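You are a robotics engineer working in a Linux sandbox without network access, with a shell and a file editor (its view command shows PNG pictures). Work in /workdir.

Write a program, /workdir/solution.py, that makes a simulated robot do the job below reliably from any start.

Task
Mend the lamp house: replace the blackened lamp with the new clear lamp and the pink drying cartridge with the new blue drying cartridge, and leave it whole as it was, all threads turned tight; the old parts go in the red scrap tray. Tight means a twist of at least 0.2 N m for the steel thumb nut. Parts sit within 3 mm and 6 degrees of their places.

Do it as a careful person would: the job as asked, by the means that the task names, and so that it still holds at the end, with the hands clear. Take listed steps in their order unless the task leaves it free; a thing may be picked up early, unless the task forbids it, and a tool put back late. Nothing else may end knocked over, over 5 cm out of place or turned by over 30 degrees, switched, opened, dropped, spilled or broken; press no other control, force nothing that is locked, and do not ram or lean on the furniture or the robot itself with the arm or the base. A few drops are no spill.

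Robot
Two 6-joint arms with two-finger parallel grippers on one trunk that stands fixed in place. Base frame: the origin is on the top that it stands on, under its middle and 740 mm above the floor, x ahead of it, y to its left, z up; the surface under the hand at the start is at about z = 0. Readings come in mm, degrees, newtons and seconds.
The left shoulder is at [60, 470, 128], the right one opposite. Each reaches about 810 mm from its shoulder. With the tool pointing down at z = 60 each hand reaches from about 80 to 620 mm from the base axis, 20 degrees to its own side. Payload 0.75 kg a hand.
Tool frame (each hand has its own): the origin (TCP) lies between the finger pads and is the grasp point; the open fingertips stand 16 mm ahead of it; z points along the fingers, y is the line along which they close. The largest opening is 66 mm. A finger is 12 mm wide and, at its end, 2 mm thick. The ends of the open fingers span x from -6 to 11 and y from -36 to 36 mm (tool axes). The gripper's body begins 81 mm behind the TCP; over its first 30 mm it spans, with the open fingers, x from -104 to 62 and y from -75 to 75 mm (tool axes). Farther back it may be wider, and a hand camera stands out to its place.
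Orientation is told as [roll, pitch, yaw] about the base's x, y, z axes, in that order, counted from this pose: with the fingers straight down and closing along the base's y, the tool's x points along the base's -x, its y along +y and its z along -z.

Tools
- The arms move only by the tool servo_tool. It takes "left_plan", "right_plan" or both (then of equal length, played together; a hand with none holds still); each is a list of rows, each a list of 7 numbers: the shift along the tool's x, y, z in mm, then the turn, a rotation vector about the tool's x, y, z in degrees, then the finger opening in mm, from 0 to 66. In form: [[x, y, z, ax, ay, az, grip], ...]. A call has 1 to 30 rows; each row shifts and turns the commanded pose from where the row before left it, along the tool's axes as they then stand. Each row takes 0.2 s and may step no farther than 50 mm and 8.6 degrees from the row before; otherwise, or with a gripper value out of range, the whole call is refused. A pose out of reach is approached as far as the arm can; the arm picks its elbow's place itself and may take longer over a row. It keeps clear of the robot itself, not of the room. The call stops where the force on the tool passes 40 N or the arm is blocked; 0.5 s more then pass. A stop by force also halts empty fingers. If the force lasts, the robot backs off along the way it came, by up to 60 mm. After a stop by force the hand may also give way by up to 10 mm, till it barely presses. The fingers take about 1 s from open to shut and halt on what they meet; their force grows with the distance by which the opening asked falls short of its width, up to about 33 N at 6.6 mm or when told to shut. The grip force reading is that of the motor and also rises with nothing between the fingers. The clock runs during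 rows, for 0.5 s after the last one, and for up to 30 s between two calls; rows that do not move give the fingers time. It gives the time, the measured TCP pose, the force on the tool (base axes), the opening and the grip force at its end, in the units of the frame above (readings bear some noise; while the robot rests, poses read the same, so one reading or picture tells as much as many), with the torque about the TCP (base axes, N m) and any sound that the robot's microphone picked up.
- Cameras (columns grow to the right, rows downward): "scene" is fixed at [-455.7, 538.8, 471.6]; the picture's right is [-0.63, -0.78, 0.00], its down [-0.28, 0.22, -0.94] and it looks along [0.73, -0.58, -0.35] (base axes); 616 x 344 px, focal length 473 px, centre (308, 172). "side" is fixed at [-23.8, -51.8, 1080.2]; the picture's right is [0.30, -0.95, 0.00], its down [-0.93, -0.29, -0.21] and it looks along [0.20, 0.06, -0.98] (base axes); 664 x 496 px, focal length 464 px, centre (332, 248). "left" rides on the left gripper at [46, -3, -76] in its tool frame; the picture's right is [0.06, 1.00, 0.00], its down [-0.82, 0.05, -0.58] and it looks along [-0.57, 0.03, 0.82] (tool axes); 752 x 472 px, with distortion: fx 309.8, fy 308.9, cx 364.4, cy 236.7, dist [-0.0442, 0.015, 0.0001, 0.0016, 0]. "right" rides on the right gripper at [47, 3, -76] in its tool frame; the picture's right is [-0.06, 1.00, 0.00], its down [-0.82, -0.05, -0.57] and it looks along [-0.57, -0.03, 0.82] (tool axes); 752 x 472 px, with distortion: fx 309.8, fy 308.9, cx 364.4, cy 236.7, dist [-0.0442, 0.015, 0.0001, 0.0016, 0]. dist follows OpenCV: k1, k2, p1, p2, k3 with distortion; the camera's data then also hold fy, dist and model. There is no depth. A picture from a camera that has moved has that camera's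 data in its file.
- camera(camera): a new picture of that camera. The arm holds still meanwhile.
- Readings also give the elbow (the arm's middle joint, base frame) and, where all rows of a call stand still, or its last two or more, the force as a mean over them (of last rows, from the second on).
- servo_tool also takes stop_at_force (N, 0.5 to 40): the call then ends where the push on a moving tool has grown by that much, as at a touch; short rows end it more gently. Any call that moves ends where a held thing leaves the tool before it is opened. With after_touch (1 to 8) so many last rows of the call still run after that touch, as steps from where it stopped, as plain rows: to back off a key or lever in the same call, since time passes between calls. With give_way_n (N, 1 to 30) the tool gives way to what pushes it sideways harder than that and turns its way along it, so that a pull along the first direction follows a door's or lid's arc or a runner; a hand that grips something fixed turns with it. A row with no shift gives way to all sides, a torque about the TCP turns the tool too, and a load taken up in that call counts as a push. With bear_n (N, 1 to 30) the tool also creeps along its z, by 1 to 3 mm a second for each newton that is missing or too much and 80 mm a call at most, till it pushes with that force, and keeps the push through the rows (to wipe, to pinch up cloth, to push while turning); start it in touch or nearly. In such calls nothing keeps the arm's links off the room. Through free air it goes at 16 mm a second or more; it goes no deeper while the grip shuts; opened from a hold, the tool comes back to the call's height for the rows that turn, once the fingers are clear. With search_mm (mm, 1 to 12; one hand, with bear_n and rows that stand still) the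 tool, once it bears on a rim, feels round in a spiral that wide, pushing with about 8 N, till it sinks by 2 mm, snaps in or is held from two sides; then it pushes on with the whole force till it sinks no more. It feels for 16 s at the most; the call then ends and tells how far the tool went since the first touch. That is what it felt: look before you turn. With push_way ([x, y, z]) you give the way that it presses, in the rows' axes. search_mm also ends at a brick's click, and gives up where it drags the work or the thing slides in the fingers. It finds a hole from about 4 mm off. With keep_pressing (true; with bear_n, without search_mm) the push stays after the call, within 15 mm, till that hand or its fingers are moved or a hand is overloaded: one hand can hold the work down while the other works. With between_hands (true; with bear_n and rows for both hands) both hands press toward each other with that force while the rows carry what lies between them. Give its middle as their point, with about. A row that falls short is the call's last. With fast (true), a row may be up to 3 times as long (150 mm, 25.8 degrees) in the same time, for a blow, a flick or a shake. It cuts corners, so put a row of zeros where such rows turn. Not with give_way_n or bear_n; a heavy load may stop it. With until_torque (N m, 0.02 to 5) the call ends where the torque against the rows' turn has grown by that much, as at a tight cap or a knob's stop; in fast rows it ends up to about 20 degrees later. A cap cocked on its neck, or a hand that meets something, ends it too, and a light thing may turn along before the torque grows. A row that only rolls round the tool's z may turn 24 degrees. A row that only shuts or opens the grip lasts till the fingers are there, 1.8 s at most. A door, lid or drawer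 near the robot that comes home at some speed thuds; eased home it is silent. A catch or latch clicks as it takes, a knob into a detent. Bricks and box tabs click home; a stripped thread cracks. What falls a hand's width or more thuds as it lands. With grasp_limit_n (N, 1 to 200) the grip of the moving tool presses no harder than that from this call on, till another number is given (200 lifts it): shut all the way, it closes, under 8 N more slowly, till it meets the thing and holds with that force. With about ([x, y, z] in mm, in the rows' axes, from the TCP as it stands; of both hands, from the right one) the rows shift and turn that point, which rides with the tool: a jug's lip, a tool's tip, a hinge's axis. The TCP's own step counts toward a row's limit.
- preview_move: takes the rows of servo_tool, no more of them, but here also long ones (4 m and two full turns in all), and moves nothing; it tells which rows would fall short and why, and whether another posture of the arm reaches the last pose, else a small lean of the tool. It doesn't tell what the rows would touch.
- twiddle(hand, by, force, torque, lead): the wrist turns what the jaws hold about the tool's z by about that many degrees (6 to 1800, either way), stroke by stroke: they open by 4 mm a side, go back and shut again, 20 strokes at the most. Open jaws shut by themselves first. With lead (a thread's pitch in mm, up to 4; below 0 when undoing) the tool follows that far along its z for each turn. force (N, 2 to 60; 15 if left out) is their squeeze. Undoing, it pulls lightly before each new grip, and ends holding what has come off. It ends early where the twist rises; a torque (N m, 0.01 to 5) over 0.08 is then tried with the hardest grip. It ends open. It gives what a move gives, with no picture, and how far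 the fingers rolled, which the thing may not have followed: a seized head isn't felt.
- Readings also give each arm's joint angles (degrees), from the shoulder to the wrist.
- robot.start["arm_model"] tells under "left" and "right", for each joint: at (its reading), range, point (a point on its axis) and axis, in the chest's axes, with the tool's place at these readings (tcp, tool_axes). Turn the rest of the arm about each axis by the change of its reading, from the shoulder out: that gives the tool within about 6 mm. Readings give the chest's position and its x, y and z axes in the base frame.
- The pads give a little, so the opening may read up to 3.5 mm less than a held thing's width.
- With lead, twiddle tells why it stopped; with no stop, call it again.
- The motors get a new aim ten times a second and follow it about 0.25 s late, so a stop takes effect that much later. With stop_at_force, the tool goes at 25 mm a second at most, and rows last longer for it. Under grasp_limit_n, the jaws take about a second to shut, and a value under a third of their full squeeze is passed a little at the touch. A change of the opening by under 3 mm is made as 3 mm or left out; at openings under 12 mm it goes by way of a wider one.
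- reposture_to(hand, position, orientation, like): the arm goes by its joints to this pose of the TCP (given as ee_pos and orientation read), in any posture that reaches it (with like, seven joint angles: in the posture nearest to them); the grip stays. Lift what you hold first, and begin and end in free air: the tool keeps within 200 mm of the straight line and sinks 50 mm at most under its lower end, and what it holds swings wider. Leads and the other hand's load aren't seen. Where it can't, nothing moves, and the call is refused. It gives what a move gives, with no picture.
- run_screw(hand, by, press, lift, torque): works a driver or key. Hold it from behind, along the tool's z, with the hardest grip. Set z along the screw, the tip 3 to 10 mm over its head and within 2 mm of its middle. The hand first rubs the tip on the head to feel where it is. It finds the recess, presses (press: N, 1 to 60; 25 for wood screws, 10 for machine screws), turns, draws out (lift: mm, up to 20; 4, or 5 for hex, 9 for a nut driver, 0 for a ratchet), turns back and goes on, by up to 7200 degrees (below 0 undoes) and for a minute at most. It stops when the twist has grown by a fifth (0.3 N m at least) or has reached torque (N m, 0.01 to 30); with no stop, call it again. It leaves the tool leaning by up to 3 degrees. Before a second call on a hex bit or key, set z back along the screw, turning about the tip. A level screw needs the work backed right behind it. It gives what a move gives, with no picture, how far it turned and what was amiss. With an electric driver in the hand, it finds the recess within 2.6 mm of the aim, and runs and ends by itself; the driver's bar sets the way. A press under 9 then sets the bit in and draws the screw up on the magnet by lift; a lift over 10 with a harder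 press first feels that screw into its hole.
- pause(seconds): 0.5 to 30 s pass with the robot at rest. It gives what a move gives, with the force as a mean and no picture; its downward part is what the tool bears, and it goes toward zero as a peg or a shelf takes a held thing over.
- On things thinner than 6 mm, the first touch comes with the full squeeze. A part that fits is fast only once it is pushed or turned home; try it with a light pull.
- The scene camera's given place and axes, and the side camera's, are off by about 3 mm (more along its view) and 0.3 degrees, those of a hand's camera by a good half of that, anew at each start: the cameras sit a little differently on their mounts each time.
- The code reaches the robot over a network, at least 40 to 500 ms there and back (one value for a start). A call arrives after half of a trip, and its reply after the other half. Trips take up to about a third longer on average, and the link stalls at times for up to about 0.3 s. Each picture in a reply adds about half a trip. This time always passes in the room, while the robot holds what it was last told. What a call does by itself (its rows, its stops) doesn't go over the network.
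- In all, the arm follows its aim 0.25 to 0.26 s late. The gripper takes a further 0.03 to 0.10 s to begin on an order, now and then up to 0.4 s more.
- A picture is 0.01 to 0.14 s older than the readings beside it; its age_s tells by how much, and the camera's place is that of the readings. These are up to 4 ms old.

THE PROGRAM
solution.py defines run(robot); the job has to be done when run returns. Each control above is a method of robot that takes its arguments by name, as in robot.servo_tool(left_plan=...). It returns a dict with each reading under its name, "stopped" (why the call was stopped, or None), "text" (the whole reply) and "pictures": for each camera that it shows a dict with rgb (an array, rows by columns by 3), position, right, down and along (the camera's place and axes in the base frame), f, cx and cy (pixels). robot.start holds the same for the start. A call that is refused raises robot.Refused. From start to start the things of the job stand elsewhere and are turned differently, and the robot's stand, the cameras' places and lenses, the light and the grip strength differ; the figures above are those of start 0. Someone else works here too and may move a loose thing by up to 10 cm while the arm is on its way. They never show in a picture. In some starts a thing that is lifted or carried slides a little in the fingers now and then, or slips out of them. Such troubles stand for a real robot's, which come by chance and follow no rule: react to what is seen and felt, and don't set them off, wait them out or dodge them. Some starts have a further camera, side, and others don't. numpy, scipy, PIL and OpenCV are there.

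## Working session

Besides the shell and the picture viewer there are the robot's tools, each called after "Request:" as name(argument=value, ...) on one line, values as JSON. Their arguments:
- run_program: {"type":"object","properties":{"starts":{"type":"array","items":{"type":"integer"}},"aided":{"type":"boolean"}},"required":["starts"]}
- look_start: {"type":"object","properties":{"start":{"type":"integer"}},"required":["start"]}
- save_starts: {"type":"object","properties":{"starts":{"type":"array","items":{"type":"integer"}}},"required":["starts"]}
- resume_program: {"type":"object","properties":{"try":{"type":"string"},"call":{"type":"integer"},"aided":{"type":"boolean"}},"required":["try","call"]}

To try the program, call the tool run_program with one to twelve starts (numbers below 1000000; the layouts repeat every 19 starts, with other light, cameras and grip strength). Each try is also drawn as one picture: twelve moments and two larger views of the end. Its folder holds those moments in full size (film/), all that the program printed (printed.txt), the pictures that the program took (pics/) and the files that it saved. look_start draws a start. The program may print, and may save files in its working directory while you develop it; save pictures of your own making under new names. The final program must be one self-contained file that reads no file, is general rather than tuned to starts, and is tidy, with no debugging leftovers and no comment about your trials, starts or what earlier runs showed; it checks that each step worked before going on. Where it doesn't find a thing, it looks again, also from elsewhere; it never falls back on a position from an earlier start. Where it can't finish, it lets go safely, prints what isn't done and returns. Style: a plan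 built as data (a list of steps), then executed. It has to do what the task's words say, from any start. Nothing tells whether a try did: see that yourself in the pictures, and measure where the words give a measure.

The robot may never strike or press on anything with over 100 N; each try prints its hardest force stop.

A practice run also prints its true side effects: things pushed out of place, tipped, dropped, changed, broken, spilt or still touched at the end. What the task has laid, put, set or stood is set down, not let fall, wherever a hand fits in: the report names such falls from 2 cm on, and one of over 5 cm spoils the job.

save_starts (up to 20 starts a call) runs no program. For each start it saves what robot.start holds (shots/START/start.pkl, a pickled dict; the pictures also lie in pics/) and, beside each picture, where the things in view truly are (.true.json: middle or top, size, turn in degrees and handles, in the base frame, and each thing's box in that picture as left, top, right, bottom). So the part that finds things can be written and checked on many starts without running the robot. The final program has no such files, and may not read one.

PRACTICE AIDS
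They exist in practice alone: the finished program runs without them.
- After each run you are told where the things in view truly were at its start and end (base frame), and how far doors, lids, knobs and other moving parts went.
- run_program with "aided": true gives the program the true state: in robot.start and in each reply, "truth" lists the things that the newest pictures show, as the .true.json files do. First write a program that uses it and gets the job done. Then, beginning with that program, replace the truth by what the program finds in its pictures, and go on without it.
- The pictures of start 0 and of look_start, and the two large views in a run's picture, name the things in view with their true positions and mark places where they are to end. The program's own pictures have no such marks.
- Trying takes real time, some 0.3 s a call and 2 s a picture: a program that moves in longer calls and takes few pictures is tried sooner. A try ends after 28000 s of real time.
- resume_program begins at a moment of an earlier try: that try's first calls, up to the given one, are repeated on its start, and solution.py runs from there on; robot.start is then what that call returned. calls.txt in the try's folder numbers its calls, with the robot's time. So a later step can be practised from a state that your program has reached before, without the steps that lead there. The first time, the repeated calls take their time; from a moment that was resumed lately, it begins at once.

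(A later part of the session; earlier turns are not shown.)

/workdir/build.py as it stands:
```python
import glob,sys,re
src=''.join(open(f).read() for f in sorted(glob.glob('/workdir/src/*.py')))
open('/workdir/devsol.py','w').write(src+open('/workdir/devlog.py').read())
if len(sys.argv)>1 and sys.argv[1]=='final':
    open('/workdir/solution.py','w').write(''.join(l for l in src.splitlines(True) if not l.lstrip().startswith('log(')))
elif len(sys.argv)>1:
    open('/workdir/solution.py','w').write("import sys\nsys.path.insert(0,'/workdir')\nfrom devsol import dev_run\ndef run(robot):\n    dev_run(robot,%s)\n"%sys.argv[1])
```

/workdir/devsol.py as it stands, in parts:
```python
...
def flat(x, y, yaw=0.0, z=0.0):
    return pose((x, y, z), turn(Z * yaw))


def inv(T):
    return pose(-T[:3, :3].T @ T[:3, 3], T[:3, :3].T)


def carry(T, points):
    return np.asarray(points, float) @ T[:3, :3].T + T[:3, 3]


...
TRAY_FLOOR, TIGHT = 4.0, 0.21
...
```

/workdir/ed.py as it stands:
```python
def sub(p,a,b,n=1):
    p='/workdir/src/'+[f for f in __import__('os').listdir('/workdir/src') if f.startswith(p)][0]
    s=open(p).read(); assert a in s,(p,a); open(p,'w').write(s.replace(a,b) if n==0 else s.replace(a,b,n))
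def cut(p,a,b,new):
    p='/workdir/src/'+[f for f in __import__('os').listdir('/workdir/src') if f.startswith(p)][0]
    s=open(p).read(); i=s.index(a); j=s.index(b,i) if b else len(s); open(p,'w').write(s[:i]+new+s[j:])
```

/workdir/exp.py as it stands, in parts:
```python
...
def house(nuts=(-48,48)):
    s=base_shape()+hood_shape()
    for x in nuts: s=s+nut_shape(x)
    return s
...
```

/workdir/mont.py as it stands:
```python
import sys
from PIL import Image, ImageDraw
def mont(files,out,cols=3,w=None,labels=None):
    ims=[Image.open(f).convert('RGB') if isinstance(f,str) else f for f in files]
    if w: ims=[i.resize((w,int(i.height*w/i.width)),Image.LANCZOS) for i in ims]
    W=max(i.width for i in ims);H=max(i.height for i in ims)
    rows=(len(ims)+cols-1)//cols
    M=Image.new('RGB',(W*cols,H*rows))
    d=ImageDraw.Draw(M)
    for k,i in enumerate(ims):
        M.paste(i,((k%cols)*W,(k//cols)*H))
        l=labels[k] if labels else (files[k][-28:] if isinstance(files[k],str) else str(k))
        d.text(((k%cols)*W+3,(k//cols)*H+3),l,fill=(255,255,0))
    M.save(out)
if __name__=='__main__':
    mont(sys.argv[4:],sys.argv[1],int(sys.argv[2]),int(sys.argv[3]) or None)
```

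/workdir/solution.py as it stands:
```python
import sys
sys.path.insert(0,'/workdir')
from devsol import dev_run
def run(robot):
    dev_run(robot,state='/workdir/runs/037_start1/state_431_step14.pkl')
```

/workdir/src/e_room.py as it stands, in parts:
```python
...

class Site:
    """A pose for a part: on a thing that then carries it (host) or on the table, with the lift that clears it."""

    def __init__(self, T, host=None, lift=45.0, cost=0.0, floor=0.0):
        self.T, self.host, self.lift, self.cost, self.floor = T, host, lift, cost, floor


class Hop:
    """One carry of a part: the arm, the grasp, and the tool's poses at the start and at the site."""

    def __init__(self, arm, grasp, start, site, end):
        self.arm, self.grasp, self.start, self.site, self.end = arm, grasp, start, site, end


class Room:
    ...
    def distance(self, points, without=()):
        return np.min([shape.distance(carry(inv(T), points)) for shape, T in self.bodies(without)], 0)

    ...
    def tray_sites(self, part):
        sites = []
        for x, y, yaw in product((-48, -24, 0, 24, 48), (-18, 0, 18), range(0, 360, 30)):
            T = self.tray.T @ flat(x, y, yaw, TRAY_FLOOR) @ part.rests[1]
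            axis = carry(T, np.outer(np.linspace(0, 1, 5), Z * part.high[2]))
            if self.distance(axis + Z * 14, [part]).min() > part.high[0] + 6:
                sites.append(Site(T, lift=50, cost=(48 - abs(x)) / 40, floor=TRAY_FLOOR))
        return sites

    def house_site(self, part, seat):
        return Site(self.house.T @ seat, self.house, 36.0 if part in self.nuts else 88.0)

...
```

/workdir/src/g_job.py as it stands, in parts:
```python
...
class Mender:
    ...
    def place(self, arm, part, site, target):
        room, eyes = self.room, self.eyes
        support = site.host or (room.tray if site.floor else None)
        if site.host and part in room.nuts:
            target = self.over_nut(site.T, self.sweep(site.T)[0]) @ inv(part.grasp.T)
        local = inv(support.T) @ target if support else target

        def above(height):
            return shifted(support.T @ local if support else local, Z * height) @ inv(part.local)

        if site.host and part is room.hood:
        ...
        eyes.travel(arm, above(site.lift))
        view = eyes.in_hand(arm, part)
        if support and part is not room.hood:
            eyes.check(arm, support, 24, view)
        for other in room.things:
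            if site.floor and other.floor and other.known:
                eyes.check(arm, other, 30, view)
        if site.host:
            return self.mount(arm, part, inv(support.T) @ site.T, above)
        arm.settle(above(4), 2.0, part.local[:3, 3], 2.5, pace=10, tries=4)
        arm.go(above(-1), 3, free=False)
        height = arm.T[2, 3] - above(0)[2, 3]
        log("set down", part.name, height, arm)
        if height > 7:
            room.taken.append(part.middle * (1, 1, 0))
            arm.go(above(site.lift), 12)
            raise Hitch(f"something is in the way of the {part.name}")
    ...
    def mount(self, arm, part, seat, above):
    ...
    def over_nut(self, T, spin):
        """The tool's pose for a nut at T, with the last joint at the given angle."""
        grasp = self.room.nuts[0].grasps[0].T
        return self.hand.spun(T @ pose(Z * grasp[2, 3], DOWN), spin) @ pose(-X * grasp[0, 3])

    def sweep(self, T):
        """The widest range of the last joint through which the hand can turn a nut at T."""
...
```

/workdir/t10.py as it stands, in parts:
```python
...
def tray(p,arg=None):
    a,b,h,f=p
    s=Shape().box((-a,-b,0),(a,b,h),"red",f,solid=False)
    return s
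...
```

```bash
cd /workdir && cat src/b_vision.py
```

```text
# ------------------------------------------------------------------ pictures and edge models

# How the colour changes across an edge, from outside to inside, as weights on red, green, blue.
TONES = {"light": (0.33, 0.34, 0.33), "dark": (-0.33, -0.34, -0.33), "green": (-1.0, 1.5, -0.5),
         "cool": (-1.6, 0.0, 1.6), "blue": (-1.0, -0.3, 1.0), "red": (1.0, -1.0, -0.3),
         "brass": (1.0, 0.3, -1.3), "any": (0.33, 0.34, 0.33)}
TONE_NAMES = list(TONES)
TONE_WEIGHTS = np.array(list(TONES.values()), np.float32)
ANY = TONE_NAMES.index("any")
FAR = 90.0

# Bounds on the logarithms of red over green, blue over red, and green, less those of the table.
COLOURS = {"table": ((-0.06, -0.08, -0.75), (0.06, 0.065, 0.3)), "pale": ((-0.14, 0.075, -0.35), (0.03, 0.34, 2)),
           "white": ((-0.14, 0.09, 0.08), (0.03, 0.34, 2)), "grey": ((-0.14, 0.06, -0.75), (0.04, 0.34, 0.7)),
           "dark": ((-0.2, -0.05, -9), (0.2, 0.42, -0.5)), "blue": ((-0.6, 0.38, -9), (0.0, 9, 1)),
           "green": ((-9, -9, -9), (-0.3, 0.75, 1)), "red": ((0.45, -9, -9), (9, -0.25, 1)),
           "dim": ((-0.14, 0.075, -9), (0.03, 0.4, -0.05)),
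           "brass": ((0.03, -9, -1.2), (0.45, -0.17, 1)), "pink": ((0.12, -0.35, -1), (0.5, 0.12, 1))}


class View:
    """A picture with its lens and its camera's pose."""

    def __init__(self, picture):
        self.rgb = np.ascontiguousarray(picture["rgb"][..., :3])
        self.h, self.w = self.rgb.shape[:2]
        self.f = np.array([picture["f"], picture.get("fy") or picture["f"]], float)
        self.c = np.array([picture["cx"], picture["cy"]], float) - 0.5
        dist = picture.get("dist")
        self.dist = np.zeros(5) if dist is None else np.asarray(dist, float)
        axes = np.array([picture["right"], picture["down"], picture["along"]], float).T
        self.T = pose(picture["position"], squared(axes))
        self.smooth = cv2.GaussianBlur(self.rgb.astype(np.float32), (0, 0), 0.7)
        self.hidden = np.zeros((self.h, self.w), np.uint8)
        self.blockers = []

    @property
    def eye(self):
        return self.T[:3, 3]

    def project(self, points):
        q = (np.asarray(points, float) - self.eye) @ self.T[:3, :3]
        depth = np.maximum(q[..., 2], 1e-3)
        x, y = np.clip(q[..., 0] / depth, -3, 3), np.clip(q[..., 1] / depth, -3, 3)
        k1, k2, p1, p2, k3 = self.dist
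        r2 = x * x + y * y
        radial = 1 + r2 * (k1 + r2 * (k2 + r2 * k3))
        bent = np.stack([x * radial + 2 * p1 * x * y + p2 * (r2 + 2 * x * x),
                         y * radial + p1 * (r2 + 2 * y * y) + 2 * p2 * x * y], -1)
        return bent * self.f + self.c

    def rays(self, pixels):
        K = np.array([[self.f[0], 0, self.c[0]], [0, self.f[1], self.c[1]], [0, 0, 1]])
        xy = cv2.undistortPoints(np.asarray(pixels, float).reshape(-1, 1, 2), K, self.dist)[:, 0]
        return unit(np.c_[xy, np.ones(len(xy))] @ self.T[:3, :3].T)

    def on_level(self, pixels, z):
        rays = self.rays(pixels)
        return self.eye + rays * ((z - self.eye[2]) / np.minimum(rays[:, 2], -1e-3))[:, None]

    def shows(self, pixels, margin=2):
        u, v = pixels[..., 0], pixels[..., 1]
        inside = (u >= margin) & (v >= margin) & (u < self.w - 1 - margin) & (v < self.h - 1 - margin)
        col, row = np.clip(u, 0, self.w - 1).astype(int), np.clip(v, 0, self.h - 1).astype(int)
        return inside & (self.hidden[row, col] == 0)

    def sees(self, points):
        """Which points are in the picture, with none of the known bodies in front of them."""
        seen = self.shows(self.project(points))
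        for shape, T in self.blockers:
            if seen.any():
                back = inv(T)
                seen[seen] = ~shape.covers(carry(back, points[seen]), carry(back, self.eye))
        return seen

    def colours(self, pixels):
        pixels = np.asarray(pixels, np.float32)
        grid = pixels.reshape(-1, pixels.shape[-2], 2) if pixels.ndim > 2 else pixels[None]
        found = cv2.remap(self.smooth, grid[..., 0], grid[..., 1], cv2.INTER_LINEAR,
                          borderMode=cv2.BORDER_REPLICATE)
        return found.reshape(pixels.shape[:-1] + (3,))

    def outline(self, points):
        """Mask of the convex outline of some points."""
        mask = np.zeros((self.h, self.w), np.uint8)
        hull = cv2.convexHull(np.round(self.project(points)).astype(np.int32))
        return cv2.fillConvexPoly(mask, hull, 1)

    def hide(self, points, grow=3):
        self.hidden |= cv2.dilate(self.outline(points), np.ones((2 * grow + 1,) * 2, np.uint8))

    @cached_property
    def classes(self):
        """For each named colour, how well each pixel has it, judged against the colour of the table."""
        r, g, b = np.log(self.smooth + 4).transpose(2, 0, 1)
        tint = np.stack([r - g, b - r, g], -1)
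        pixels = np.mgrid[0:self.w:7, 0:self.h:7].reshape(2, -1).T
        near = (np.abs(self.on_level(pixels, 0)[:, :2]) < 550).all(1)
        u, w, light = (some := tint[pixels[:, 1], pixels[:, 0]]).T
        some = some[near & (np.abs(u) < 0.2) & (w > -0.38) & (light > 4.5)]
        if len(some):
            alike = (np.abs(some[::6, None] - some) < (0.02, 0.03, 0.12)).all(-1).sum(1)
            tint = tint - some[::6][np.argmax(alike * np.exp(-some[::6, 1] / 0.08))]
        maps = {name: np.clip((np.minimum(tint - low, high - tint) / (0.04, 0.04, 0.15)).min(-1) + 0.5, 0, 1)
                for name, (low, high) in COLOURS.items()}
        return dict(maps, ground=np.maximum(maps["table"], maps["red"]))


class Shape:
    """The edges of a thing in its own frame, and the solids that may hide them."""

    KINDS = ("fixed", "rims", "rods", "boxes", "blocks", "drums", "glasses")

    def __init__(self, step=2.5):
        self.step = step
        for name in self.KINDS:
            setattr(self, name, [])

    def __add__(self, other):
        both = Shape(self.step)
        for name in self.KINDS:
            setattr(both, name, getattr(self, name) + getattr(other, name))
        return both

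    def moved(self, by):
        x, y, z = by = np.asarray(by, float)
        new = Shape(self.step)
        new.fixed = [rows + np.r_[by, np.zeros(7)] for rows in self.fixed]
        new.rims = [(centre + by, *rest) for centre, *rest in self.rims]
        for name in ("rods", "drums", "glasses"):
            setattr(new, name, [(a + x, b + y, c + z, d + z, *rest) for a, b, c, d, *rest in getattr(self, name)])
        for name in ("boxes", "blocks"):
            setattr(new, name, [(low + by, high + by, *rest) for low, high, *rest in getattr(self, name)])
        return new

    def distance(self, points):
        """How far points are from the solids, up to FAR; below 0 inside."""
        drums = self.drums + self.glasses
        bounds = np.array(self.blocks + [((x - r, y - r, z0), (x + r, y + r, z1)) for x, y, z0, z1, r in drums])
        near = ((points > bounds.min((0, 1)) - FAR) & (points < bounds.max((0, 1)) + FAR)).all(-1)
        p, result = points[near], np.full(points.shape[:-1], FAR)
        parts = [np.abs(p - (low + high) / 2) - (high - low) / 2 for low, high in self.blocks]
        parts += [np.c_[np.hypot(p[:, 0] - x, p[:, 1] - y) - r, np.abs(p[:, 2] - (z0 + z1) / 2) - (z1 - z0) / 2]
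                  for x, y, z0, z1, r in drums]
        result[near] = np.min([np.linalg.norm(np.maximum(d, 0), axis=1) + np.minimum(d.max(1), 0) for d in parts], 0)
        return np.minimum(result, FAR)

    def _rows(self, points, along, out, tone):
        points = np.asarray(points, float)
        fill = np.ones((len(points), 1))
        return np.c_[points, fill * along, fill * out, fill * TONE_NAMES.index(tone)]

    def _line(self, a, b, out, tone):
        a, b = np.asarray(a, float), np.asarray(b, float)
        n = max(2, int(np.linalg.norm(b - a) / self.step))
        return self._rows(a + np.outer((np.arange(n) + 0.5) / n, b - a), unit(b - a), np.asarray(out, float), tone)

    def line(self, a, b, out, tone):
        self.fixed.append(self._line(a, b, out, tone))
        return self

    def _spokes(self, radius):
        n = max(14, int(2 * np.pi * radius / self.step * 1.5))
        t = np.arange(n) * 2 * np.pi / n
        return np.c_[np.cos(t), np.sin(t), 0 * t]

    def ring(self, x, y, z, radius, tone):
        """The border of a level disc."""
        out = self._spokes(radius)
        self.fixed.append(self._rows((x, y, z) + radius * out, np.cross(Z, out), out, tone))
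        return self

    def rim(self, x, y, z, radius, way, tone, band=False):
        """The outline of a cylinder's upper (way 1) or lower (-1) end; with band, a line round its flank."""
        self.rims.append((np.array([x, y, z], float), radius, way, tone, band))
        return self

    def rod(self, x, y, z0, z1, radius, tone=None, clear=False):
        """An upright cylinder; with a tone, its two flanks are edges; a clear one hides nothing."""
        if tone:
            self.rods.append((x, y, z0, z1, radius, tone))
        (self.glasses if clear else self.drums).append((x, y, z0, z1, radius))
        return self

    def box(self, low, high, tone=None, fillet=0.0, solid=True):
        """A box; with a tone, its silhouette is an edge."""
        low, high = np.asarray(low, float), np.asarray(high, float)
        if tone:
            self.boxes.append((low, high, tone, fillet))
        if solid:
            self.blocks.append((low + 0.6 * fillet, high - 0.6 * fillet))
        return self

    def _silhouettes(self, eye):
        for centre, radius, way, tone, band in self.rims:
            spokes = self._spokes(radius)
            points = centre + radius * spokes
            sight = unit(eye - points)
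            flank, end = (sight * spokes).sum(1), sight[:, 2] * way
            keep = flank > 0.15 if band else flank * end < 0
            out = Z * way + spokes * (0 if band else 1)
            yield self._rows(points[keep], np.cross(Z, spokes[keep]), out[keep], tone)
        for x, y, z0, z1, radius, tone in self.rods:
            away = np.array([eye[0] - x, eye[1] - y, 0.0])
            distance = np.linalg.norm(away)
            if distance > 1.2 * radius:
                for side in (-1, 1):
                    out = turn(Z * side * np.degrees(np.arccos(radius / distance))) @ away / distance
                    yield self._line((x, y, z0) + radius * out, (x, y, z1) + radius * out, out, tone)
        for low, high, tone, fillet in self.boxes:
            middle, half = (low + high) / 2, (high - low) / 2
            for i, j, k in ((0, 1, 2), (1, 2, 0), (2, 0, 1)):
                for a, b in ((1, 1), (1, -1), (-1, 1), (-1, -1)):
                    na, nb, along = np.eye(3)[j] * a, np.eye(3)[k] * b, np.eye(3)[i]
                    centre = middle + na * (half[j] - fillet) + nb * (half[k] - fillet)
                    da, db = (eye - centre) @ na - fillet, (eye - centre) @ nb - fillet
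                    if da * db < 0:
                        out = unit(na * abs(db) + nb * abs(da))
                        reach = along * (half[i] - fillet - 1)
                        yield self._line(centre + fillet * out - reach, centre + fillet * out + reach, out, tone)

    def covers(self, points, eye):
        way = eye - points
        start = points + unit(way) * 1.2
        way = np.where(np.abs(way) < 1e-6, 1e-6, way)
        covered = np.zeros(len(points), bool)
        for low, high in self.blocks:
            a, b = (low + 0.25 - start) / way, (high - 0.25 - start) / way
            covered |= np.maximum(np.minimum(a, b).max(1), 0) < np.minimum(np.maximum(a, b).min(1), 1)
        for x, y, z0, z1, radius in self.drums:
            off = start[:, :2] - (x, y)
            a, b = (way[:, :2] ** 2).sum(1), (off * way[:, :2]).sum(1)
            root = np.sqrt(np.maximum(b * b - a * ((off ** 2).sum(1) - (radius - 0.25) ** 2), 0))
            s, t = (z0 + 0.25 - start[:, 2]) / way[:, 2], (z1 - 0.25 - start[:, 2]) / way[:, 2]
            enter = np.maximum(np.maximum((-b - root) / a, np.minimum(s, t)), 0)
            covered |= enter < np.minimum(np.minimum((-b + root) / a, np.maximum(s, t)), 1)
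        return covered

    def edges(self, view, T):
        """Edge points that the view should show: own coordinates, pixels, outward normals, tones."""
        eye = carry(inv(T), view.eye)
        rows = np.vstack(self.fixed + list(self._silhouettes(eye)) + [np.zeros((0, 10))])
        rows = rows[~self.covers(rows[:, :3], eye)]
        at = view.project(carry(T, rows[:, :3]))
        along = view.project(carry(T, rows[:, :3] + 0.2 * rows[:, 3:6])) - at
        out = view.project(carry(T, rows[:, :3] + 0.2 * rows[:, 6:9])) - at
        normal = unit(along) @ [[0, 1], [-1, 0]]
        normal *= np.where((normal * out).sum(1) < 0, -1, 1)[:, None]
        keep = view.sees(carry(T, rows[:, :3])) & (np.linalg.norm(rows[:, :3] - eye, axis=1) > 40)
        return rows[keep, :3], at[keep], normal[keep], rows[keep, 9].astype(int)


def edge_strength(view, at, normal, tones, offsets):
    """Contrast of the expected kind, at offsets along each edge's normal."""
    spots = at[:, None] + normal[:, None] * np.asarray(offsets, float)[None, :, None]
    inner, outer = view.colours(spots - normal[:, None]), view.colours(spots + normal[:, None])
    strength = np.einsum("nkc,nc->nk", inner - outer, TONE_WEIGHTS[tones])
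    strength[tones == ANY] = np.abs(strength[tones == ANY])
    return strength * view.shows(spots, 1)


def nearest_edges(view, at, normal, tones, reach):
    """Offset along the normal to the best edge in reach, and that edge's strength."""
    offsets = np.arange(-reach - 0.5, reach + 0.75, 0.5)
    strength = edge_strength(view, at, normal, tones, offsets)
    left, mid, right = strength[:, :-2], strength[:, 1:-1], strength[:, 2:]
    peaks = np.where((mid >= left) & (mid > right), np.maximum(mid, 0), 0)
    best = np.argmax(np.sqrt(peaks) * np.exp(-0.5 * (offsets[1:-1] / reach) ** 2), 1)
    each = np.arange(len(at))
    a, b, c = left[each, best], mid[each, best], right[each, best]
    fine = np.clip(0.25 * (a - c) / np.minimum(a - 2 * b + c, -1e-6), -0.25, 0.25)
    return offsets[1:-1][best] + fine, peaks[each, best]


def nudged(T, step):
    return T @ pose(step[:3], turn(step[3:]))


class Fit:
    """A pose, the share of its edges that the pictures bear out, their number, and how far it is from the guess."""

    def __init__(self, T, share=0.0, count=0, doubt=None, surprise=0.0):
        self.T, self.share, self.count, self.doubt, self.surprise = T, share, count, doubt, surprise


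def fit_shape(views, shape, guess, sigma, reaches=(6, 4, 3, 2, 2), start=None):
    """Pull a shape onto the pictures' edges; sigma is the doubt about the guess in its own axes."""
    T = guess if start is None else start
    prior = np.diag(1 / np.square(np.asarray(sigma, float)))
    fit = Fit(T)
    for reach in reaches:
        found = []
        for view in views:
            points, at, normal, tones = shape.edges(view, T)
            if len(points):
                offset, strength = nearest_edges(view, at, normal, tones, reach)
                found.append((view, points, at + normal * offset[:, None], normal, strength))
        if not found:
            return Fit(T)
        strength = np.concatenate([f[4] for f in found])
        trust = np.clip((strength - 4) / 16, 0, 1)

        def misses(S):
            return np.concatenate([((v.project(carry(S, p)) - goal) * n).sum(1) for v, p, goal, n, _ in found])

        miss = misses(T)
        slopes = np.stack([(misses(nudged(T, 0.01 * e)) - miss) / 0.01 for e in np.eye(6)], 1)
        off = inv(guess) @ T
        off = np.r_[off[:3, 3], turn_of(off[:3, :3])]
        step = np.zeros(6)
        for scale in reach * np.array([0.8, 0.5, 0.35, 0.3]):
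            weight = trust / (1 + ((miss + slopes @ step) / scale) ** 2) ** 2 / (0.8 * reach)
            normal_matrix = slopes.T @ (slopes * weight[:, None]) + prior
            step = -np.linalg.solve(normal_matrix, slopes.T @ (weight * miss) + prior @ off)
        T = nudged(T, step)
        good = (np.abs(miss + slopes @ step) < 1.2) & (strength > 7)
        fit = Fit(T, float(good.mean()), int(good.sum()), np.linalg.inv(normal_matrix), (off + step) @ prior @ (off + step))
    return fit


def best_shifts(view, shape, T, reach, count=3):
    """The shifts in the picture, up to reach pixels, under which the shape's edges match best."""
    points, at, normal, tones = shape.edges(view, T)
    size = 2 * reach + 1
    score = np.zeros((size, size), np.float32)
    soft = cv2.GaussianBlur(view.smooth, (0, 0), 1.2)
    slopes = {}
    for tone in set(tones):
        level = soft @ TONE_WEIGHTS[tone]
        slopes[tone] = [np.pad(cv2.Sobel(level, cv2.CV_32F, *d) * (view.hidden == 0) / 4, reach)
                        for d in ((1, 0), (0, 1))]
    for (u, v), n, tone in zip(np.round(at).astype(int), normal.astype(np.float32), tones):
        du, dv = (s[v:v + size, u:u + size] for s in slopes[tone])
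        across, along = -(du * n[0] + dv * n[1]), np.abs(du * n[1] - dv * n[0])
        score += np.clip((np.abs(across) if tone == ANY else across) - along, 0, 14)
    shifts = []
    for _ in range(count):
        v, u = np.unravel_index(np.argmax(score), score.shape)
        shifts.append(np.array([u - reach, v - reach], float))
        cv2.circle(score, (int(u), int(v)), 6, -1, -1)
    return carry(T, points.mean(0) if len(points) else np.zeros(3)), shifts


def best_fit(view, shape, guess, sigma, starts):
    fits = [fit_shape([view], shape, guess, sigma, (9, 7, 5, 4, 3, 2, 2), start) for start in starts]
    return max(fits, key=lambda fit: fit.count * fit.share / (1 + fit.surprise / 40))


def seek_shape(view, shape, guess, sigma, reach, level=False):
    """Fit a shape that may lie up to reach pixels from where it is expected."""
    middle, shifts = best_shifts(view, shape, guess, reach)
    at = view.project(middle)
    slopes = (view.project(middle + np.array([X, Y])) - at).T
    starts = [guess]
    for shift in shifts:
        if level:
            starts.append(shifted(guess, np.r_[np.linalg.solve(slopes.T @ slopes + 0.1 * np.eye(2), slopes.T @ shift), 0]))
        else:
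            starts.append(pose(view.eye, swing(*view.rays([at, at + shift]))) @ pose(-view.eye) @ guess)
    return best_fit(view, shape, guess, sigma, starts)


class Patches:
    """Coloured spots on a thing and on the table round it, for finding it anywhere in a picture."""

    UNKNOWN = 0.4

    def __init__(self):
        self.groups = {}

    def add(self, group, points, normals):
        """A group is named by its colour, and by a further word if that colour has several."""
        rows = np.c_[points, np.broadcast_to(unit(normals), np.shape(points))]
        self.groups[group] = np.vstack([self.groups.get(group, np.zeros((0, 6))), rows])
        return self

    def face(self, group, xs, ys, zs, normal):
        return self.add(group, np.array(list(product(xs, ys, zs)), float), normal)

    def barrel(self, group, radius, zs):
        for angle in range(0, 360, 45):
            out = turn(Z * angle)[0]
            self.add(group, [0.8 * radius * out + Z * z for z in zs], out)
        return self

    def disc(self, group, radius, z, way=1, x=0.0):
        return self.add(group, [(x, 0, z) + radius * turn(Z * angle)[0] for angle in range(0, 360, 72)], Z * way)

    def resting(self, rest, spots, margin, ground):
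        """The same, laid on the table in the given way, with spots of table round the given outline."""
        new = Patches()
        for group, rows in self.groups.items():
            new.add(group, carry(rest, rows[:, :3]), rows[:, 3:] @ rest[:3, :3].T)
        low, high = carry(rest, spots).min(0), carry(rest, spots).max(0)
        xs, ys = (np.linspace(low[i], high[i], 7)[1::2] for i in (0, 1))
        for way, edge in ((-1, low - margin), (1, high + margin)):
            new.face(ground, xs, edge[1:2], [0], Y * way * high[2] + Z * margin)
            new.face(ground, edge[:1], ys, [0], X * way * high[2] + Z * margin)
        return new

    def evidence(self, view, places, careful):
        """How strongly a picture speaks for the thing being at each of the places (x, y, yaw)."""
        cos, sin = np.cos(np.radians(places[:, 2:])), np.sin(np.radians(places[:, 2:]))

        def turned(v):
            return np.stack([cos * v[:, 0] - sin * v[:, 1], sin * v[:, 0] + cos * v[:, 1], 0 * cos + v[:, 2]], -1)

        total = np.zeros(len(places))
        for group, rows in self.groups.items():
            points = turned(rows[:, :3]) + places[:, None] * (1, 1, 0)
            facing = np.clip((turned(rows[:, 3:]) * unit(view.eye - points)).sum(-1) - 0.1, 0, 0.4)
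            at = view.project(points)
            seen = view.sees(points) if careful else view.shows(at)
            col, row = np.clip(np.round(at), 0, (view.w - 1, view.h - 1)).astype(int).transpose(2, 0, 1)
            match = np.where(seen, view.classes[group.split()[0]][row, col], self.UNKNOWN)
            mean = ((match * facing).sum(1) + 0.02 * self.UNKNOWN) / (facing.sum(1) + 0.02)
            total += np.log((mean + 0.06) / (self.UNKNOWN + 0.06))
        return total / len(self.groups)

    def search(self, views, cell, yaws, allowed):
        """The best place (x, y, yaw) and the evidence for it; the first group's colour gives the seeds."""
        def rate(places, careful):
            return sum(np.maximum(self.evidence(view, places, careful), -0.25) for view in views)

        group, rows = next(iter(self.groups.items()))
        anchors = rows[np.linspace(0, len(rows) - 1, 3).astype(int), :3]
        seeds = [np.zeros((0, 3))]
        for view, anchor in product(views, anchors):
            pixels = np.argwhere((view.classes[group.split()[0]] > 0.5) & (view.hidden == 0))[:, ::-1]
            if len(pixels):
                spots = view.on_level(pixels[::1 + len(pixels) // 8000], anchor[2])
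                spots = np.unique(np.round(spots / (cell, cell, 0.1)), axis=0) * (cell, cell, 0.1)
                spots = spots[view.sees(spots) & (np.abs(spots) < 800).all(1)]
                seeds += [(spots - turn(Z * yaw) @ anchor) * (1, 1, 0) + Z * yaw for yaw in yaws]
        seeds = np.unique(np.round(np.vstack(seeds) / (cell, cell, 1)), axis=0) * (cell, cell, 1)
        seeds = seeds[allowed(seeds[:, :2])]
        if not len(seeds):
            return None, 0.0
        scores = np.concatenate([rate(chunk, False) for chunk in np.array_split(seeds, 1 + len(seeds) // 4000)])
        places = seeds[np.argsort(-scores)[:300]]
        random, spread = np.random.default_rng(0), np.array([cell, cell, yaws[1] - yaws[0]]) * 0.6
        for shrink in (1.0, 0.7, 0.45, 0.25):
            places = places[np.argsort(-rate(places, True))[:10]]
            places = np.vstack([places, (places + random.normal(size=(24, 1, 3)) * spread * shrink).reshape(-1, 3)])
            places = places[allowed(places[:, :2])]
        scores = rate(places, True)
        return places[scores > scores.max() - 0.02][0], float(scores.max())
```

```bash
cd /workdir && cat devlog.py; cat ed.py; cat ov.py
```

```text
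# ---- dev only
import pickle, os, time, re
np.set_printoptions(suppress=True, linewidth=200, precision=1)
LOG = dict(file=None, robot=None, job=None, step=0)
def fmt(x):
    if isinstance(x, Fit): return 'fit %.2f/%d' % (x.share, x.count)
    if isinstance(x, Hop): return '%s g%d c%.1f->%s%s' % (x.arm.side, round(np.degrees(np.arccos(-x.grasp.T[2, 2]))), x.grasp.cost, x.site.T[:3, 3].round(), 'H' if x.site.host else 'T' if x.site.floor else '')
    if isinstance(x, Arm):
        extra = [l for l in x.text.split('\n') if not l.startswith(('left_', 'right_', 'chest', 'time_s', 'stops so far', 'stopped in', 'heard')) and 'joints allow' not in l]
        m = re.search(x.side + r'_ft_torque: (.*)', x.text)
        return 'p%s w%.1f F%s M%s %s' % (x.T[:3, 3], x.width, x.force, m and m.group(1), ' '.join(extra)[:300])
    if isinstance(x, (float, np.floating)): return '%.2f' % x
    return str(x)
MID = {'blackened lamp': 28, 'clear lamp': 28, 'pink cartridge': 24, 'blue cartridge': 24, 'thumb nut': 8.5, 'hood': 45}
def true_of(name, T):
    r = LOG['robot']
    if not r or not r.truth or name not in MID: return ''
    c = carry(T, Z * MID[name]); ts = [t for t in r.truth if all(w in t['name'] for w in name.split())]
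    if not ts: return ' T:unseen'
    t = min(ts, key=lambda t: np.linalg.norm(c - (t.get('centre') or t.get('top'))))
    return ' T:err%s tilt %.1f/%s' % (c - (t.get('centre') or t.get('top')), angle_between(T[:3, 2], Z), t.get('tilt', 0))
def log(tag, *a):
    a = list(a)
    if tag in ('refit', 'in hand', 'in hand again') and LOG['job'] and LOG['file']:
        j = LOG['job']
        with open('fits.pkl', 'ab') as f: pickle.dump(dict(pic=LOG['robot'].pic, tag=tag, name=a[0], fit=a[1].T, guess=a[2], arms={m.side: (m.read, m.errors, m.mount, m.width) for m in j.arms},
            things=[(t.local, t.host.side if isinstance(t.host, Arm) else t.host and 'house', t.floor) for t in j.room.things]), f)
    if len(a) > 1 and isinstance(a[-2], Fit) and isinstance(a[-1], np.ndarray):
        D = inv(a[-1]) @ a[-2].T; a[-1] = '%s %s @%s' % (D[:3, 3], turn_of(D[:3, :3]), a[-2].T[:3, 3]) + true_of(a[-3], a[-2].T)
    r = LOG['robot']
    line = '%s %s %s' % ('[%d|%s]' % (r.n, r.pic) if r else '', tag, ' '.join(fmt(x) for x in a))
    if LOG['file']: LOG['file'].write(line + '\n'); LOG['file'].flush()
    elif LOG.get('echo'): print(line)
    if tag == 'mark' and LOG['job']: snapshot(a[0])
def snapshot(name):
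    pickle.dump((LOG['robot'].n, LOG['step'], LOG['job']), open('state_%d_%s.pkl' % (LOG['robot'].n, name), 'wb'))
class Spy:
    def __init__(s, robot, n=0, blind=False):
        s.r, s.n, s.pic, s.truth, s.Refused = robot, n, '', None, robot.Refused
        s.start = dict(robot.start)
        if blind: s.start['pictures'] = {k: v for k, v in robot.start['pictures'].items() if k != 'side'}
    def __reduce__(s): return (current, ())
    def __getattr__(s, name):
        def call(**k):
            out = getattr(s.r, name)(**k); s.n += 1
            if name == 'camera':
                s.truth = out.get('truth'); fs = sorted(f for f in os.listdir('pics') if f.endswith('png')) if os.path.isdir('pics') else ['']
                s.pic = max(fs, key=lambda f: int(f.split('_')[0] or 0)).split('_')[0]
            else:
                m = re.search(r'heard.*', out.get('text', ''))
                if m or out.get('stopped'): log('!', m and m.group(0) or '', (out.get('stopped') or '').split(';')[0][:110])
            return out
        return call
def current(): return LOG['robot']
def dev_run(robot, state=None, stop=99, blind=False, skip=()):
    LOG['file'] = open('log.txt', 'w'); spy = LOG['robot'] = Spy(robot, 0, blind); first = 0
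    if state:
        spy.n, first, job = pickle.load(open(state, 'rb'))
        class R: start = pickle.load(open('/workdir/shots/0/start.pkl', 'rb'))
        new = Mender(R)
        for a, b in [(job, new), (job.eyes, new.eyes), (job.room, new.room), *zip(job.arms, new.arms), *zip(job.room.things, new.room.things)]:
            for k, v in b.__dict__.items():
                if k not in a.__dict__ or k in ('shape', 'grasps', 'patches', 'fixed', 'rests', 'width') and not isinstance(a, Arm): setattr(a, k, v)
    else: job = Mender(spy)
    LOG['job'] = job; t0 = time.time()
    for k, (name, *step) in enumerate(job.steps()):
        if first <= k < stop and k not in skip:
            LOG['step'] = k; log('STEP', k, name, 'cpu %d wall %d' % (time.process_time(), time.time() - t0)); snapshot('step%d' % k)
            if not job.attempt(name, *step): print('FAILED', k, name); break
            if k == 17: print('DONE')
    LOG['step'] = stop; snapshot('end'); print('calls', spy.n, 'wall', round(time.time() - t0), 'cpu', round(time.process_time()))
def dev_load(robot, state):
    LOG['file'] = open('log.txt', 'w'); spy = LOG['robot'] = Spy(robot, 0, False); LOG['echo'] = True
    spy.n, first, job = pickle.load(open(state, 'rb')); LOG['job'] = job
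    return job
def show(tag, arm, *names):
    c = LOG['robot'].camera(camera=arm.side)
    print(tag, fmt(arm), 'q', arm.q.round(2).tolist(), [(t['centre'], t.get('tilt', 0)) for n in names for t in c['truth'] if n in t['name']])
def sub(p,a,b,n=1):
    p='/workdir/src/'+[f for f in __import__('os').listdir('/workdir/src') if f.startswith(p)][0]
    s=open(p).read(); assert a in s,(p,a); open(p,'w').write(s.replace(a,b) if n==0 else s.replace(a,b,n))
def cut(p,a,b,new):
    p='/workdir/src/'+[f for f in __import__('os').listdir('/workdir/src') if f.startswith(p)][0]
    s=open(p).read(); i=s.index(a); j=s.index(b,i) if b else len(s); open(p,'w').write(s[:i]+new+s[j:])
"""ov.py run pic[:k] ... -> v/a.png overlays (yellow guess, red fit); also importable: case(run,pic)"""
from devsol import *
import dev, glob, sys
from mont import mont
def records(run):
    out=[]
    with open(run+'/fits.pkl','rb') as f:
        try:
            while True: out.append(pickle.load(f))
        except EOFError: return out
class R: start = pickle.load(open('/workdir/shots/0/start.pkl', 'rb'))
def restore(run,rec):
    job=Mender(R); arms={a.side:a for a in job.arms}
    st=sorted(glob.glob(run+'/state_*.pkl'))
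    if st:
        old=pickle.load(open(st[0],'rb'))[2]
        for a,b in zip(job.arms,old.arms): a.kin=b.kin
    for side,(read,err,mount,w) in rec['arms'].items():
        a=arms[side]; a.read,a.errors,a.mount,a.width=read,err,mount,w
    for t,(local,host,floor) in zip(job.room.things,rec['things']):
        t.put(local, job.room.house if host=='house' else arms.get(host)); t.floor=floor
    f=[g for g in glob.glob('%s/pics/%s_*.png'%(run,rec['pic']))][0]; arm=arms[f.split('_')[-1][:-4]]
    view=View(dev.load_pic(f)); view.T=arm.T@arm.mount
    for hull in finger_hulls(arm.width): view.hide(carry(arm.T,hull),3)
    thing=min([t for t in job.room.things if t.name==rec['name'] and t.known],key=lambda t:gap(t.T,rec['guess'])[0])
    return job,arm,view,thing
if __name__=='__main__':
    run=glob.glob('runs/%s*'%sys.argv[1])[0]; recs=records(run); ims=[]; labels=[]
    for p in sys.argv[2:]:
        p,_,k=p.partition(':'); rec=[r for r in recs if int(r['pic'])==int(p)][int(k or -1)]
        job,arm,view,thing=restore(run,rec)
        if rec['tag']=='refit': job.room.prepare([view],thing)
        sh=job.room.whole(thing)
        ims.append(dev.draw(view,[(sh,rec['fit']),(sh,rec['guess'])][:int(os.environ.get('N',1))],scale=float(os.environ.get('S',1)))); labels.append(p+' '+rec['name'])
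    mont(ims,'v/a.png',min(len(ims),2),labels=labels)
```

```bash
cd /workdir && cat > /tmp/e1.py <<'EOF'
import sys; sys.path.insert(0,'/workdir')
from ed import *
cut('e','class Site:','class Hop:','''class Site:
    """A pose for a part on the table, in the tray or on the lamp house (its host), with the lift that clears it."""

    def __init__(self, local, support=None, lift=45.0, cost=0.0, floor=0.0):
        self.local, self.support, self.lift, self.cost, self.floor = local, support, lift, cost, floor
        self.T, self.host = support.T @ local if support else local, None if floor else support


''')
cut('e','            T = self.tray.T @ flat(x, y, yaw, TRAY_FLOOR)','        return sites','''            site = Site(flat(x, y, yaw, TRAY_FLOOR) @ part.rests[1], self.tray, 50, (48 - abs(x)) / 40, TRAY_FLOOR)
            axis = carry(site.T, np.outer(np.linspace(0, 1, 5), Z * part.high[2]))
            if self.distance(axis + Z * 14, [part]).min() > part.high[0] + 6:
                sites.append(site)
''')
sub('e','Site(self.house.T @ seat, self.house,','Site(seat, self.house,')
cut('g','        support = site.host or (room.tray','        def above','''        support, local = site.support, site.local @ inv(site.T) @ target
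        if site.host and part in room.nuts:
            seat = support.T @ site.local
            local = inv(support.T) @ self.over_nut(seat, self.sweep(seat)[0]) @ inv(part.grasp.T)

''')
sub('g','self.mount(arm, part, inv(support.T) @ site.T, above)','self.mount(arm, part, site.local, above)')
EOF
python3 /tmp/e1.py && python3 build.py "" && echo ok; sed -n '/\[8[12][0-9]|/p' runs/038_start1/log.txt | cut -c1-200 | head -40
```

```text
ok
[813|871] refit lamp house fit 0.76/314 [-0.  -0.1 -0.3] [ 0.2  1.  -0. ] @[200.2 143.   -0.3]
[813|871] miss [ 0.5  0.1 -0.6]
[814|871] grip thumb nut 25.00
[815|871] stroke -329.38 1.57 p[249.  137.1 124.3] w25.0 F[ 4.7 -4.9 -6.2] M[0.04, 0.15, -0.09] 
[823|871] !  stopped in row 3 (left hand): the force on the tool passed its limit at 43 N (the readings are from after the 
[823|871] HITCH the left arm was stopped: stopped in row 3 (left hand): the force on the tool passed its limit at 43 N (the readings are from after the stop); the commanded pose is now the measured on
[827|886] refit lamp house fit 0.81/287 [ 1.1  2.3 -0.8] [0.3 0.2 0.9] @[201.8 145.1  -0.8]
[827|886] miss [ 0.5  2.2 -0.2]
```

```bash
cd /workdir && sed -n '81[0-9]p;82[0-9]p' /dev/null 2>/dev/null; grep -n "" runs/038_start1/calls.txt | sed -n '808,830p' | cut -c1-420
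```

```text
808:808 1379.8 s servo_tool
809:809 1381.0 s servo_tool
810:810 1382.2 s servo_tool
811:811 1383.4 s servo_tool
812:812 1384.6 s servo_tool
813:813 1384.7 s camera
814:814 1386.9 s servo_tool
815:815 1391.9 s servo_tool
816:816 1393.5 s servo_tool
817:817 1397.3 s servo_tool
818:818 1398.5 s servo_tool
819:819 1399.7 s servo_tool
820:820 1401.1 s servo_tool
821:821 1402.5 s servo_tool
822:822 1403.7 s servo_tool
823:823 1404.8 s servo_tool
824:824 1406.2 s servo_tool
825:825 1410.0 s servo_tool
826:826 1411.4 s servo_tool
827:827 1411.5 s camera
828:828 1413.1 s servo_tool
829:829 1414.3 s servo_tool
830:830 1414.4 s camera
```

Request:
run_program(starts=[1,2,6,7,9,12], aided=true)

```text
start 1: the program ran to its end; ended at 1077 s after 624 calls; force stops 0; side effects: none; picture: runs/039_start1/film.png
truly, at the start (base frame, mm): lamp house base middle [185.0, 109.0, 52.0], turned -24.0 degrees; lamp hood middle [188.0, 114.0, 75.0], turned -24.0 degrees; blue drying cartridge middle [63.0, -77.0, 10.0], turned -68.0 degrees; clear lamp middle [159.0, -95.0, 14.0], turned 153.0 degrees; steel thumb nut middle [144.0, 133.0, 104.0], turned -24.0 degrees; steel thumb nut middle [231.0, 95.0, 104.0], turned -24.0 degrees; lamp scrap top [80.0, -240.0, 4.0], turned -90.0 degrees; leaflet middle [437.0, -71.0, 133.0], turned -88.0 degrees; spares holder middle [230.0, -240.0, 10.0], turned -90.0 degrees; red scrap tray middle [80.0, -240.0, 15.0], turned -90.0 degrees
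truly, at the end (base frame, mm): lamp house base middle [198.0, 139.0, 52.0], turned -10.0 degrees; lamp hood middle [199.0, 145.0, 75.0], turned -10.0 degrees; steel thumb nut middle [246.0, 136.0, 104.0], turned 83.0 degrees; steel thumb nut middle [152.0, 153.0, 104.0], turned 93.0 degrees; blackened lamp middle [90.0, -238.0, 18.0], turned -177.0 degrees; pink drying cartridge middle [80.0, -285.0, 14.0], turned 61.0 degrees; lamp scrap top [78.0, -242.0, 4.0], turned -90.0 degrees; spares holder middle [230.0, -240.0, 10.0], turned -90.0 degrees; red scrap tray middle [78.0, -242.0, 15.0], turned -90.0 degrees
put on and tighten a thumb nut: the thumb nut has moved
DONE
calls 624 wall 1277 cpu 75

start 2: the program ran to its end; ended at 1103 s after 618 calls; force stops 0; side effects: none; picture: runs/039_start2/film.png
truly, at the start (base frame, mm): lamp house base middle [127.0, 194.0, 52.0], turned -101.0 degrees; lamp hood middle [131.0, 193.0, 75.0], turned -101.0 degrees; blue drying cartridge middle [107.0, 38.0, 10.0], turned -1.0 degrees; clear lamp middle [90.0, -118.0, 14.0], turned -124.0 degrees; steel thumb nut middle [140.0, 240.0, 104.0], turned -101.0 degrees; steel thumb nut middle [123.0, 146.0, 104.0], turned -101.0 degrees; lamp scrap top [30.0, -240.0, 4.0], turned -90.0 degrees; spares holder middle [180.0, -240.0, 10.0], turned -90.0 degrees; leaflet middle [378.0, -68.0, 133.0], turned -88.0 degrees; leaflet middle [389.0, -890.0, 133.0], turned -90.0 degrees
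truly, at the end (base frame, mm): lamp house base middle [126.0, 197.0, 52.0], turned -102.0 degrees; lamp hood middle [131.0, 195.0, 75.0], turned -102.0 degrees; steel thumb nut middle [121.0, 149.0, 104.0], turned -4.0 degrees; steel thumb nut middle [140.0, 243.0, 104.0], turned -2.0 degrees; blackened lamp middle [37.0, -211.0, 18.0], turned -17.0 degrees; pink drying cartridge middle [34.0, -267.0, 14.0], turned 0.0 degrees; lamp scrap top [34.0, -241.0, 4.0], turned -90.0 degrees; spares holder middle [180.0, -240.0, 10.0], turned -90.0 degrees; red scrap tray middle [34.0, -241.0, 15.0], turned -90.0 degrees
put the pink cartridge in the tray: the blackened lamp is not where it was
fit the blue cartridge: the blue cartridge has moved
DONE
calls 618 wall 1324 cpu 82

start 6: the program ran to its end; ended at 1015 s after 471 calls; force stops 0; side effects: none; picture: runs/039_start6/film.png
truly, at the start (base frame, mm): lamp house base middle [139.0, 7.0, 52.0], turned 74.0 degrees; lamp hood middle [134.0, 8.0, 75.0], turned 74.0 degrees; blue drying cartridge middle [74.0, -135.0, 10.0], turned -136.0 degrees; clear lamp middle [-105.0, 161.0, 14.0], turned 116.0 degrees; steel thumb nut middle [121.0, -38.0, 104.0], turned 74.0 degrees; steel thumb nut middle [148.0, 54.0, 104.0], turned 74.0 degrees; lamp scrap top [170.0, 240.0, 4.0], turned 90.0 degrees; red scrap tray middle [170.0, 240.0, 15.0], turned 90.0 degrees; spares holder middle [20.0, 240.0, 10.0], turned 90.0 degrees
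truly, at the end (base frame, mm): lamp house base middle [138.0, 6.0, 52.0], turned 74.0 degrees; lamp hood middle [-22.0, -241.0, 45.0], turned 90.0 degrees; blue drying cartridge middle [74.0, -135.0, 10.0], turned -136.0 degrees; clear lamp middle [-80.0, 176.0, 14.0], turned 98.0 degrees; steel thumb nut middle [124.0, -243.0, 9.0], turned 57.0 degrees; steel thumb nut middle [96.0, -305.0, 9.0], turned 59.0 degrees; blackened lamp middle [170.0, 218.0, 18.0], turned 99.0 degrees; pink drying cartridge middle [139.0, 27.0, 54.0], turned 74.0 degrees; lamp scrap top [170.0, 240.0, 4.0], turned 90.0 degrees; red scrap tray middle [170.0, 240.0, 15.0], turned 90.0 degrees
fit the clear lamp: the clear lamp is not where it was
fit the clear lamp: the clear lamp is not to be seen
fit the clear lamp: the clear lamp is not to be seen
fit the clear lamp: the clear lamp is not where it was
fit the clear lamp: the clear lamp is not to be seen
fit the clear lamp: the clear lamp is not to be seen
FAILED 10 fit the clear lamp
calls 471 wall 1026 cpu 137

start 7: the program ran to its end; ended at 588 s after 303 calls; force stops 0; side effects: none; picture: runs/039_start7/film.png
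truly, at the start (base frame, mm): lamp house base middle [28.0, -171.0, 52.0], turned 73.0 degrees; lamp hood middle [24.0, -170.0, 75.0], turned 73.0 degrees; blue drying cartridge middle [117.0, 8.0, 10.0], turned -109.0 degrees; clear lamp middle [-109.0, 11.0, 14.0], turned -116.0 degrees; steel thumb nut middle [10.0, -216.0, 104.0], turned 73.0 degrees; steel thumb nut middle [38.0, -124.0, 104.0], turned 73.0 degrees; lamp scrap top [70.0, 240.0, 4.0], turned 90.0 degrees
truly, at the end (base frame, mm): lamp house base middle [34.0, -176.0, 52.0], turned 69.0 degrees; lamp hood middle [-119.0, -303.0, 45.0], turned -60.0 degrees; blue drying cartridge middle [117.0, 8.0, 10.0], turned -109.0 degrees; clear lamp middle [23.0, -190.0, 59.0], turned 57.0 degrees; steel thumb nut middle [123.0, -244.0, 9.0], turned 12.0 degrees; steel thumb nut middle [91.0, -303.0, 9.0], turned -24.0 degrees; blackened lamp middle [50.0, 232.0, 18.0], turned 2.0 degrees; pink drying cartridge middle [37.0, -155.0, 54.0], turned 69.0 degrees; lamp scrap top [70.0, 239.0, 4.0], turned 90.0 degrees; leaflet middle [-316.0, -19.0, 133.0], turned 94.0 degrees; red scrap tray middle [70.0, 239.0, 15.0], turned 90.0 degrees
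put the pink cartridge in the tray: there is no way to carry the pink cartridge there
put the pink cartridge in the tray: there is no way to carry the pink cartridge there
put the pink cartridge in the tray: there is no way to carry the pink cartridge there
put the pink cartridge in the tray: there is no way to carry the pink cartridge there
put the pink cartridge in the tray: there is no way to carry the pink cartridge there
put the pink cartridge in the tray: there is no way to carry the pink cartridge there
FAILED 11 put the pink cartridge in the tray
calls 303 wall 646 cpu 68

start 9: the program ran to its end; ended at 622 s after 347 calls; force stops 0; side effects: none; picture: runs/039_start9/film.png
truly, at the start (base frame, mm): lamp house base middle [212.0, 113.0, 52.0], turned -113.0 degrees; lamp hood middle [216.0, 111.0, 75.0], turned -113.0 degrees; blue drying cartridge middle [270.0, -38.0, 10.0], turned -99.0 degrees; clear lamp middle [149.0, -28.0, 14.0], turned 108.0 degrees; steel thumb nut middle [235.0, 155.0, 104.0], turned -113.0 degrees; steel thumb nut middle [198.0, 67.0, 104.0], turned -113.0 degrees; lamp scrap top [80.0, -240.0, 4.0], turned -90.0 degrees; leaflet middle [435.0, 13.0, 133.0], turned -92.0 degrees; spares holder middle [230.0, -240.0, 10.0], turned -90.0 degrees; red scrap tray middle [80.0, -240.0, 15.0], turned -90.0 degrees
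truly, at the end (base frame, mm): lamp house base middle [200.0, 118.0, 52.0], turned -120.0 degrees; lamp hood middle [-37.0, 180.0, 45.0], turned -89.0 degrees; blue drying cartridge middle [270.0, -38.0, 10.0], turned -99.0 degrees; clear lamp middle [213.0, 130.0, 59.0], turned -131.0 degrees; steel thumb nut middle [113.0, 241.0, 9.0], turned -163.0 degrees; steel thumb nut middle [202.0, 273.0, 9.0], turned -149.0 degrees; blackened lamp middle [84.0, -236.0, 18.0], turned -171.0 degrees; pink drying cartridge middle [194.0, 97.0, 54.0], turned -120.0 degrees; lamp scrap top [80.0, -239.0, 4.0], turned -90.0 degrees; leaflet middle [435.0, 13.0, 133.0], turned -92.0 degrees; spares holder middle [230.0, -240.0, 10.0], turned -90.0 degrees; red scrap tray middle [80.0, -239.0, 15.0], turned -90.0 degrees
put the pink cartridge in the tray: there is no way to carry the pink cartridge there
put the pink cartridge in the tray: there is no way to carry the pink cartridge there
put the pink cartridge in the tray: there is no way to carry the pink cartridge there
put the pink cartridge in the tray: there is no way to carry the pink cartridge there
put the pink cartridge in the tray: there is no way to carry the pink cartridge there
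put the pink cartridge in the tray: there is no way to carry the pink cartridge there
FAILED 11 put the pink cartridge in the tray
calls 347 wall 696 cpu 83

start 12: the program ran to its end; ended at 1381 s after 528 calls; force stops 0; side effects: lamp nut0 on the floor; picture: runs/039_start12/film.png
truly, at the start (base frame, mm): lamp house base middle [166.0, 124.0, 52.0], turned -105.0 degrees; lamp hood middle [171.0, 123.0, 75.0], turned -105.0 degrees; blue drying cartridge middle [151.0, -98.0, 10.0], turned 12.0 degrees; clear lamp middle [235.0, -35.0, 14.0], turned 66.0 degrees; steel thumb nut middle [184.0, 169.0, 104.0], turned -105.0 degrees; steel thumb nut middle [158.0, 76.0, 104.0], turned -105.0 degrees; lamp scrap top [80.0, -240.0, 4.0], turned -90.0 degrees; leaflet middle [437.0, 98.0, 133.0], turned -88.0 degrees; spares holder middle [230.0, -240.0, 10.0], turned -90.0 degrees; red scrap tray middle [80.0, -240.0, 15.0], turned -90.0 degrees
truly, at the end (base frame, mm): lamp house base middle [152.0, 130.0, 52.0], turned -115.0 degrees; lamp hood middle [-24.0, 240.0, 45.0], turned -90.0 degrees; blue drying cartridge middle [151.0, -98.0, 10.0], turned 12.0 degrees; clear lamp middle [235.0, -35.0, 14.0], turned 66.0 degrees; steel thumb nut middle [247.0, 269.0, 9.0], turned -92.0 degrees; blackened lamp middle [77.0, -224.0, 18.0], turned -10.0 degrees; pink drying cartridge middle [147.0, 109.0, 54.0], turned -115.0 degrees; lamp scrap top [79.0, -230.0, 4.0], turned -90.0 degrees; spares holder middle [230.0, -240.0, 10.0], turned -90.0 degrees; red scrap tray middle [79.0, -230.0, 15.0], turned -90.0 degrees
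take off a thumb nut: the thumb nut is not where it was
fit the clear lamp: the clear lamp is not where it was
fit the clear lamp: the clear lamp is not to be seen
fit the clear lamp: the clear lamp is not to be seen
fit the clear lamp: the clear lamp is not to be seen
fit the clear lamp: the clear lamp is not to be seen
fit the clear lamp: the clear lamp is not to be seen
FAILED 10 fit the clear lamp
calls 528 wall 1302 cpu 206
```

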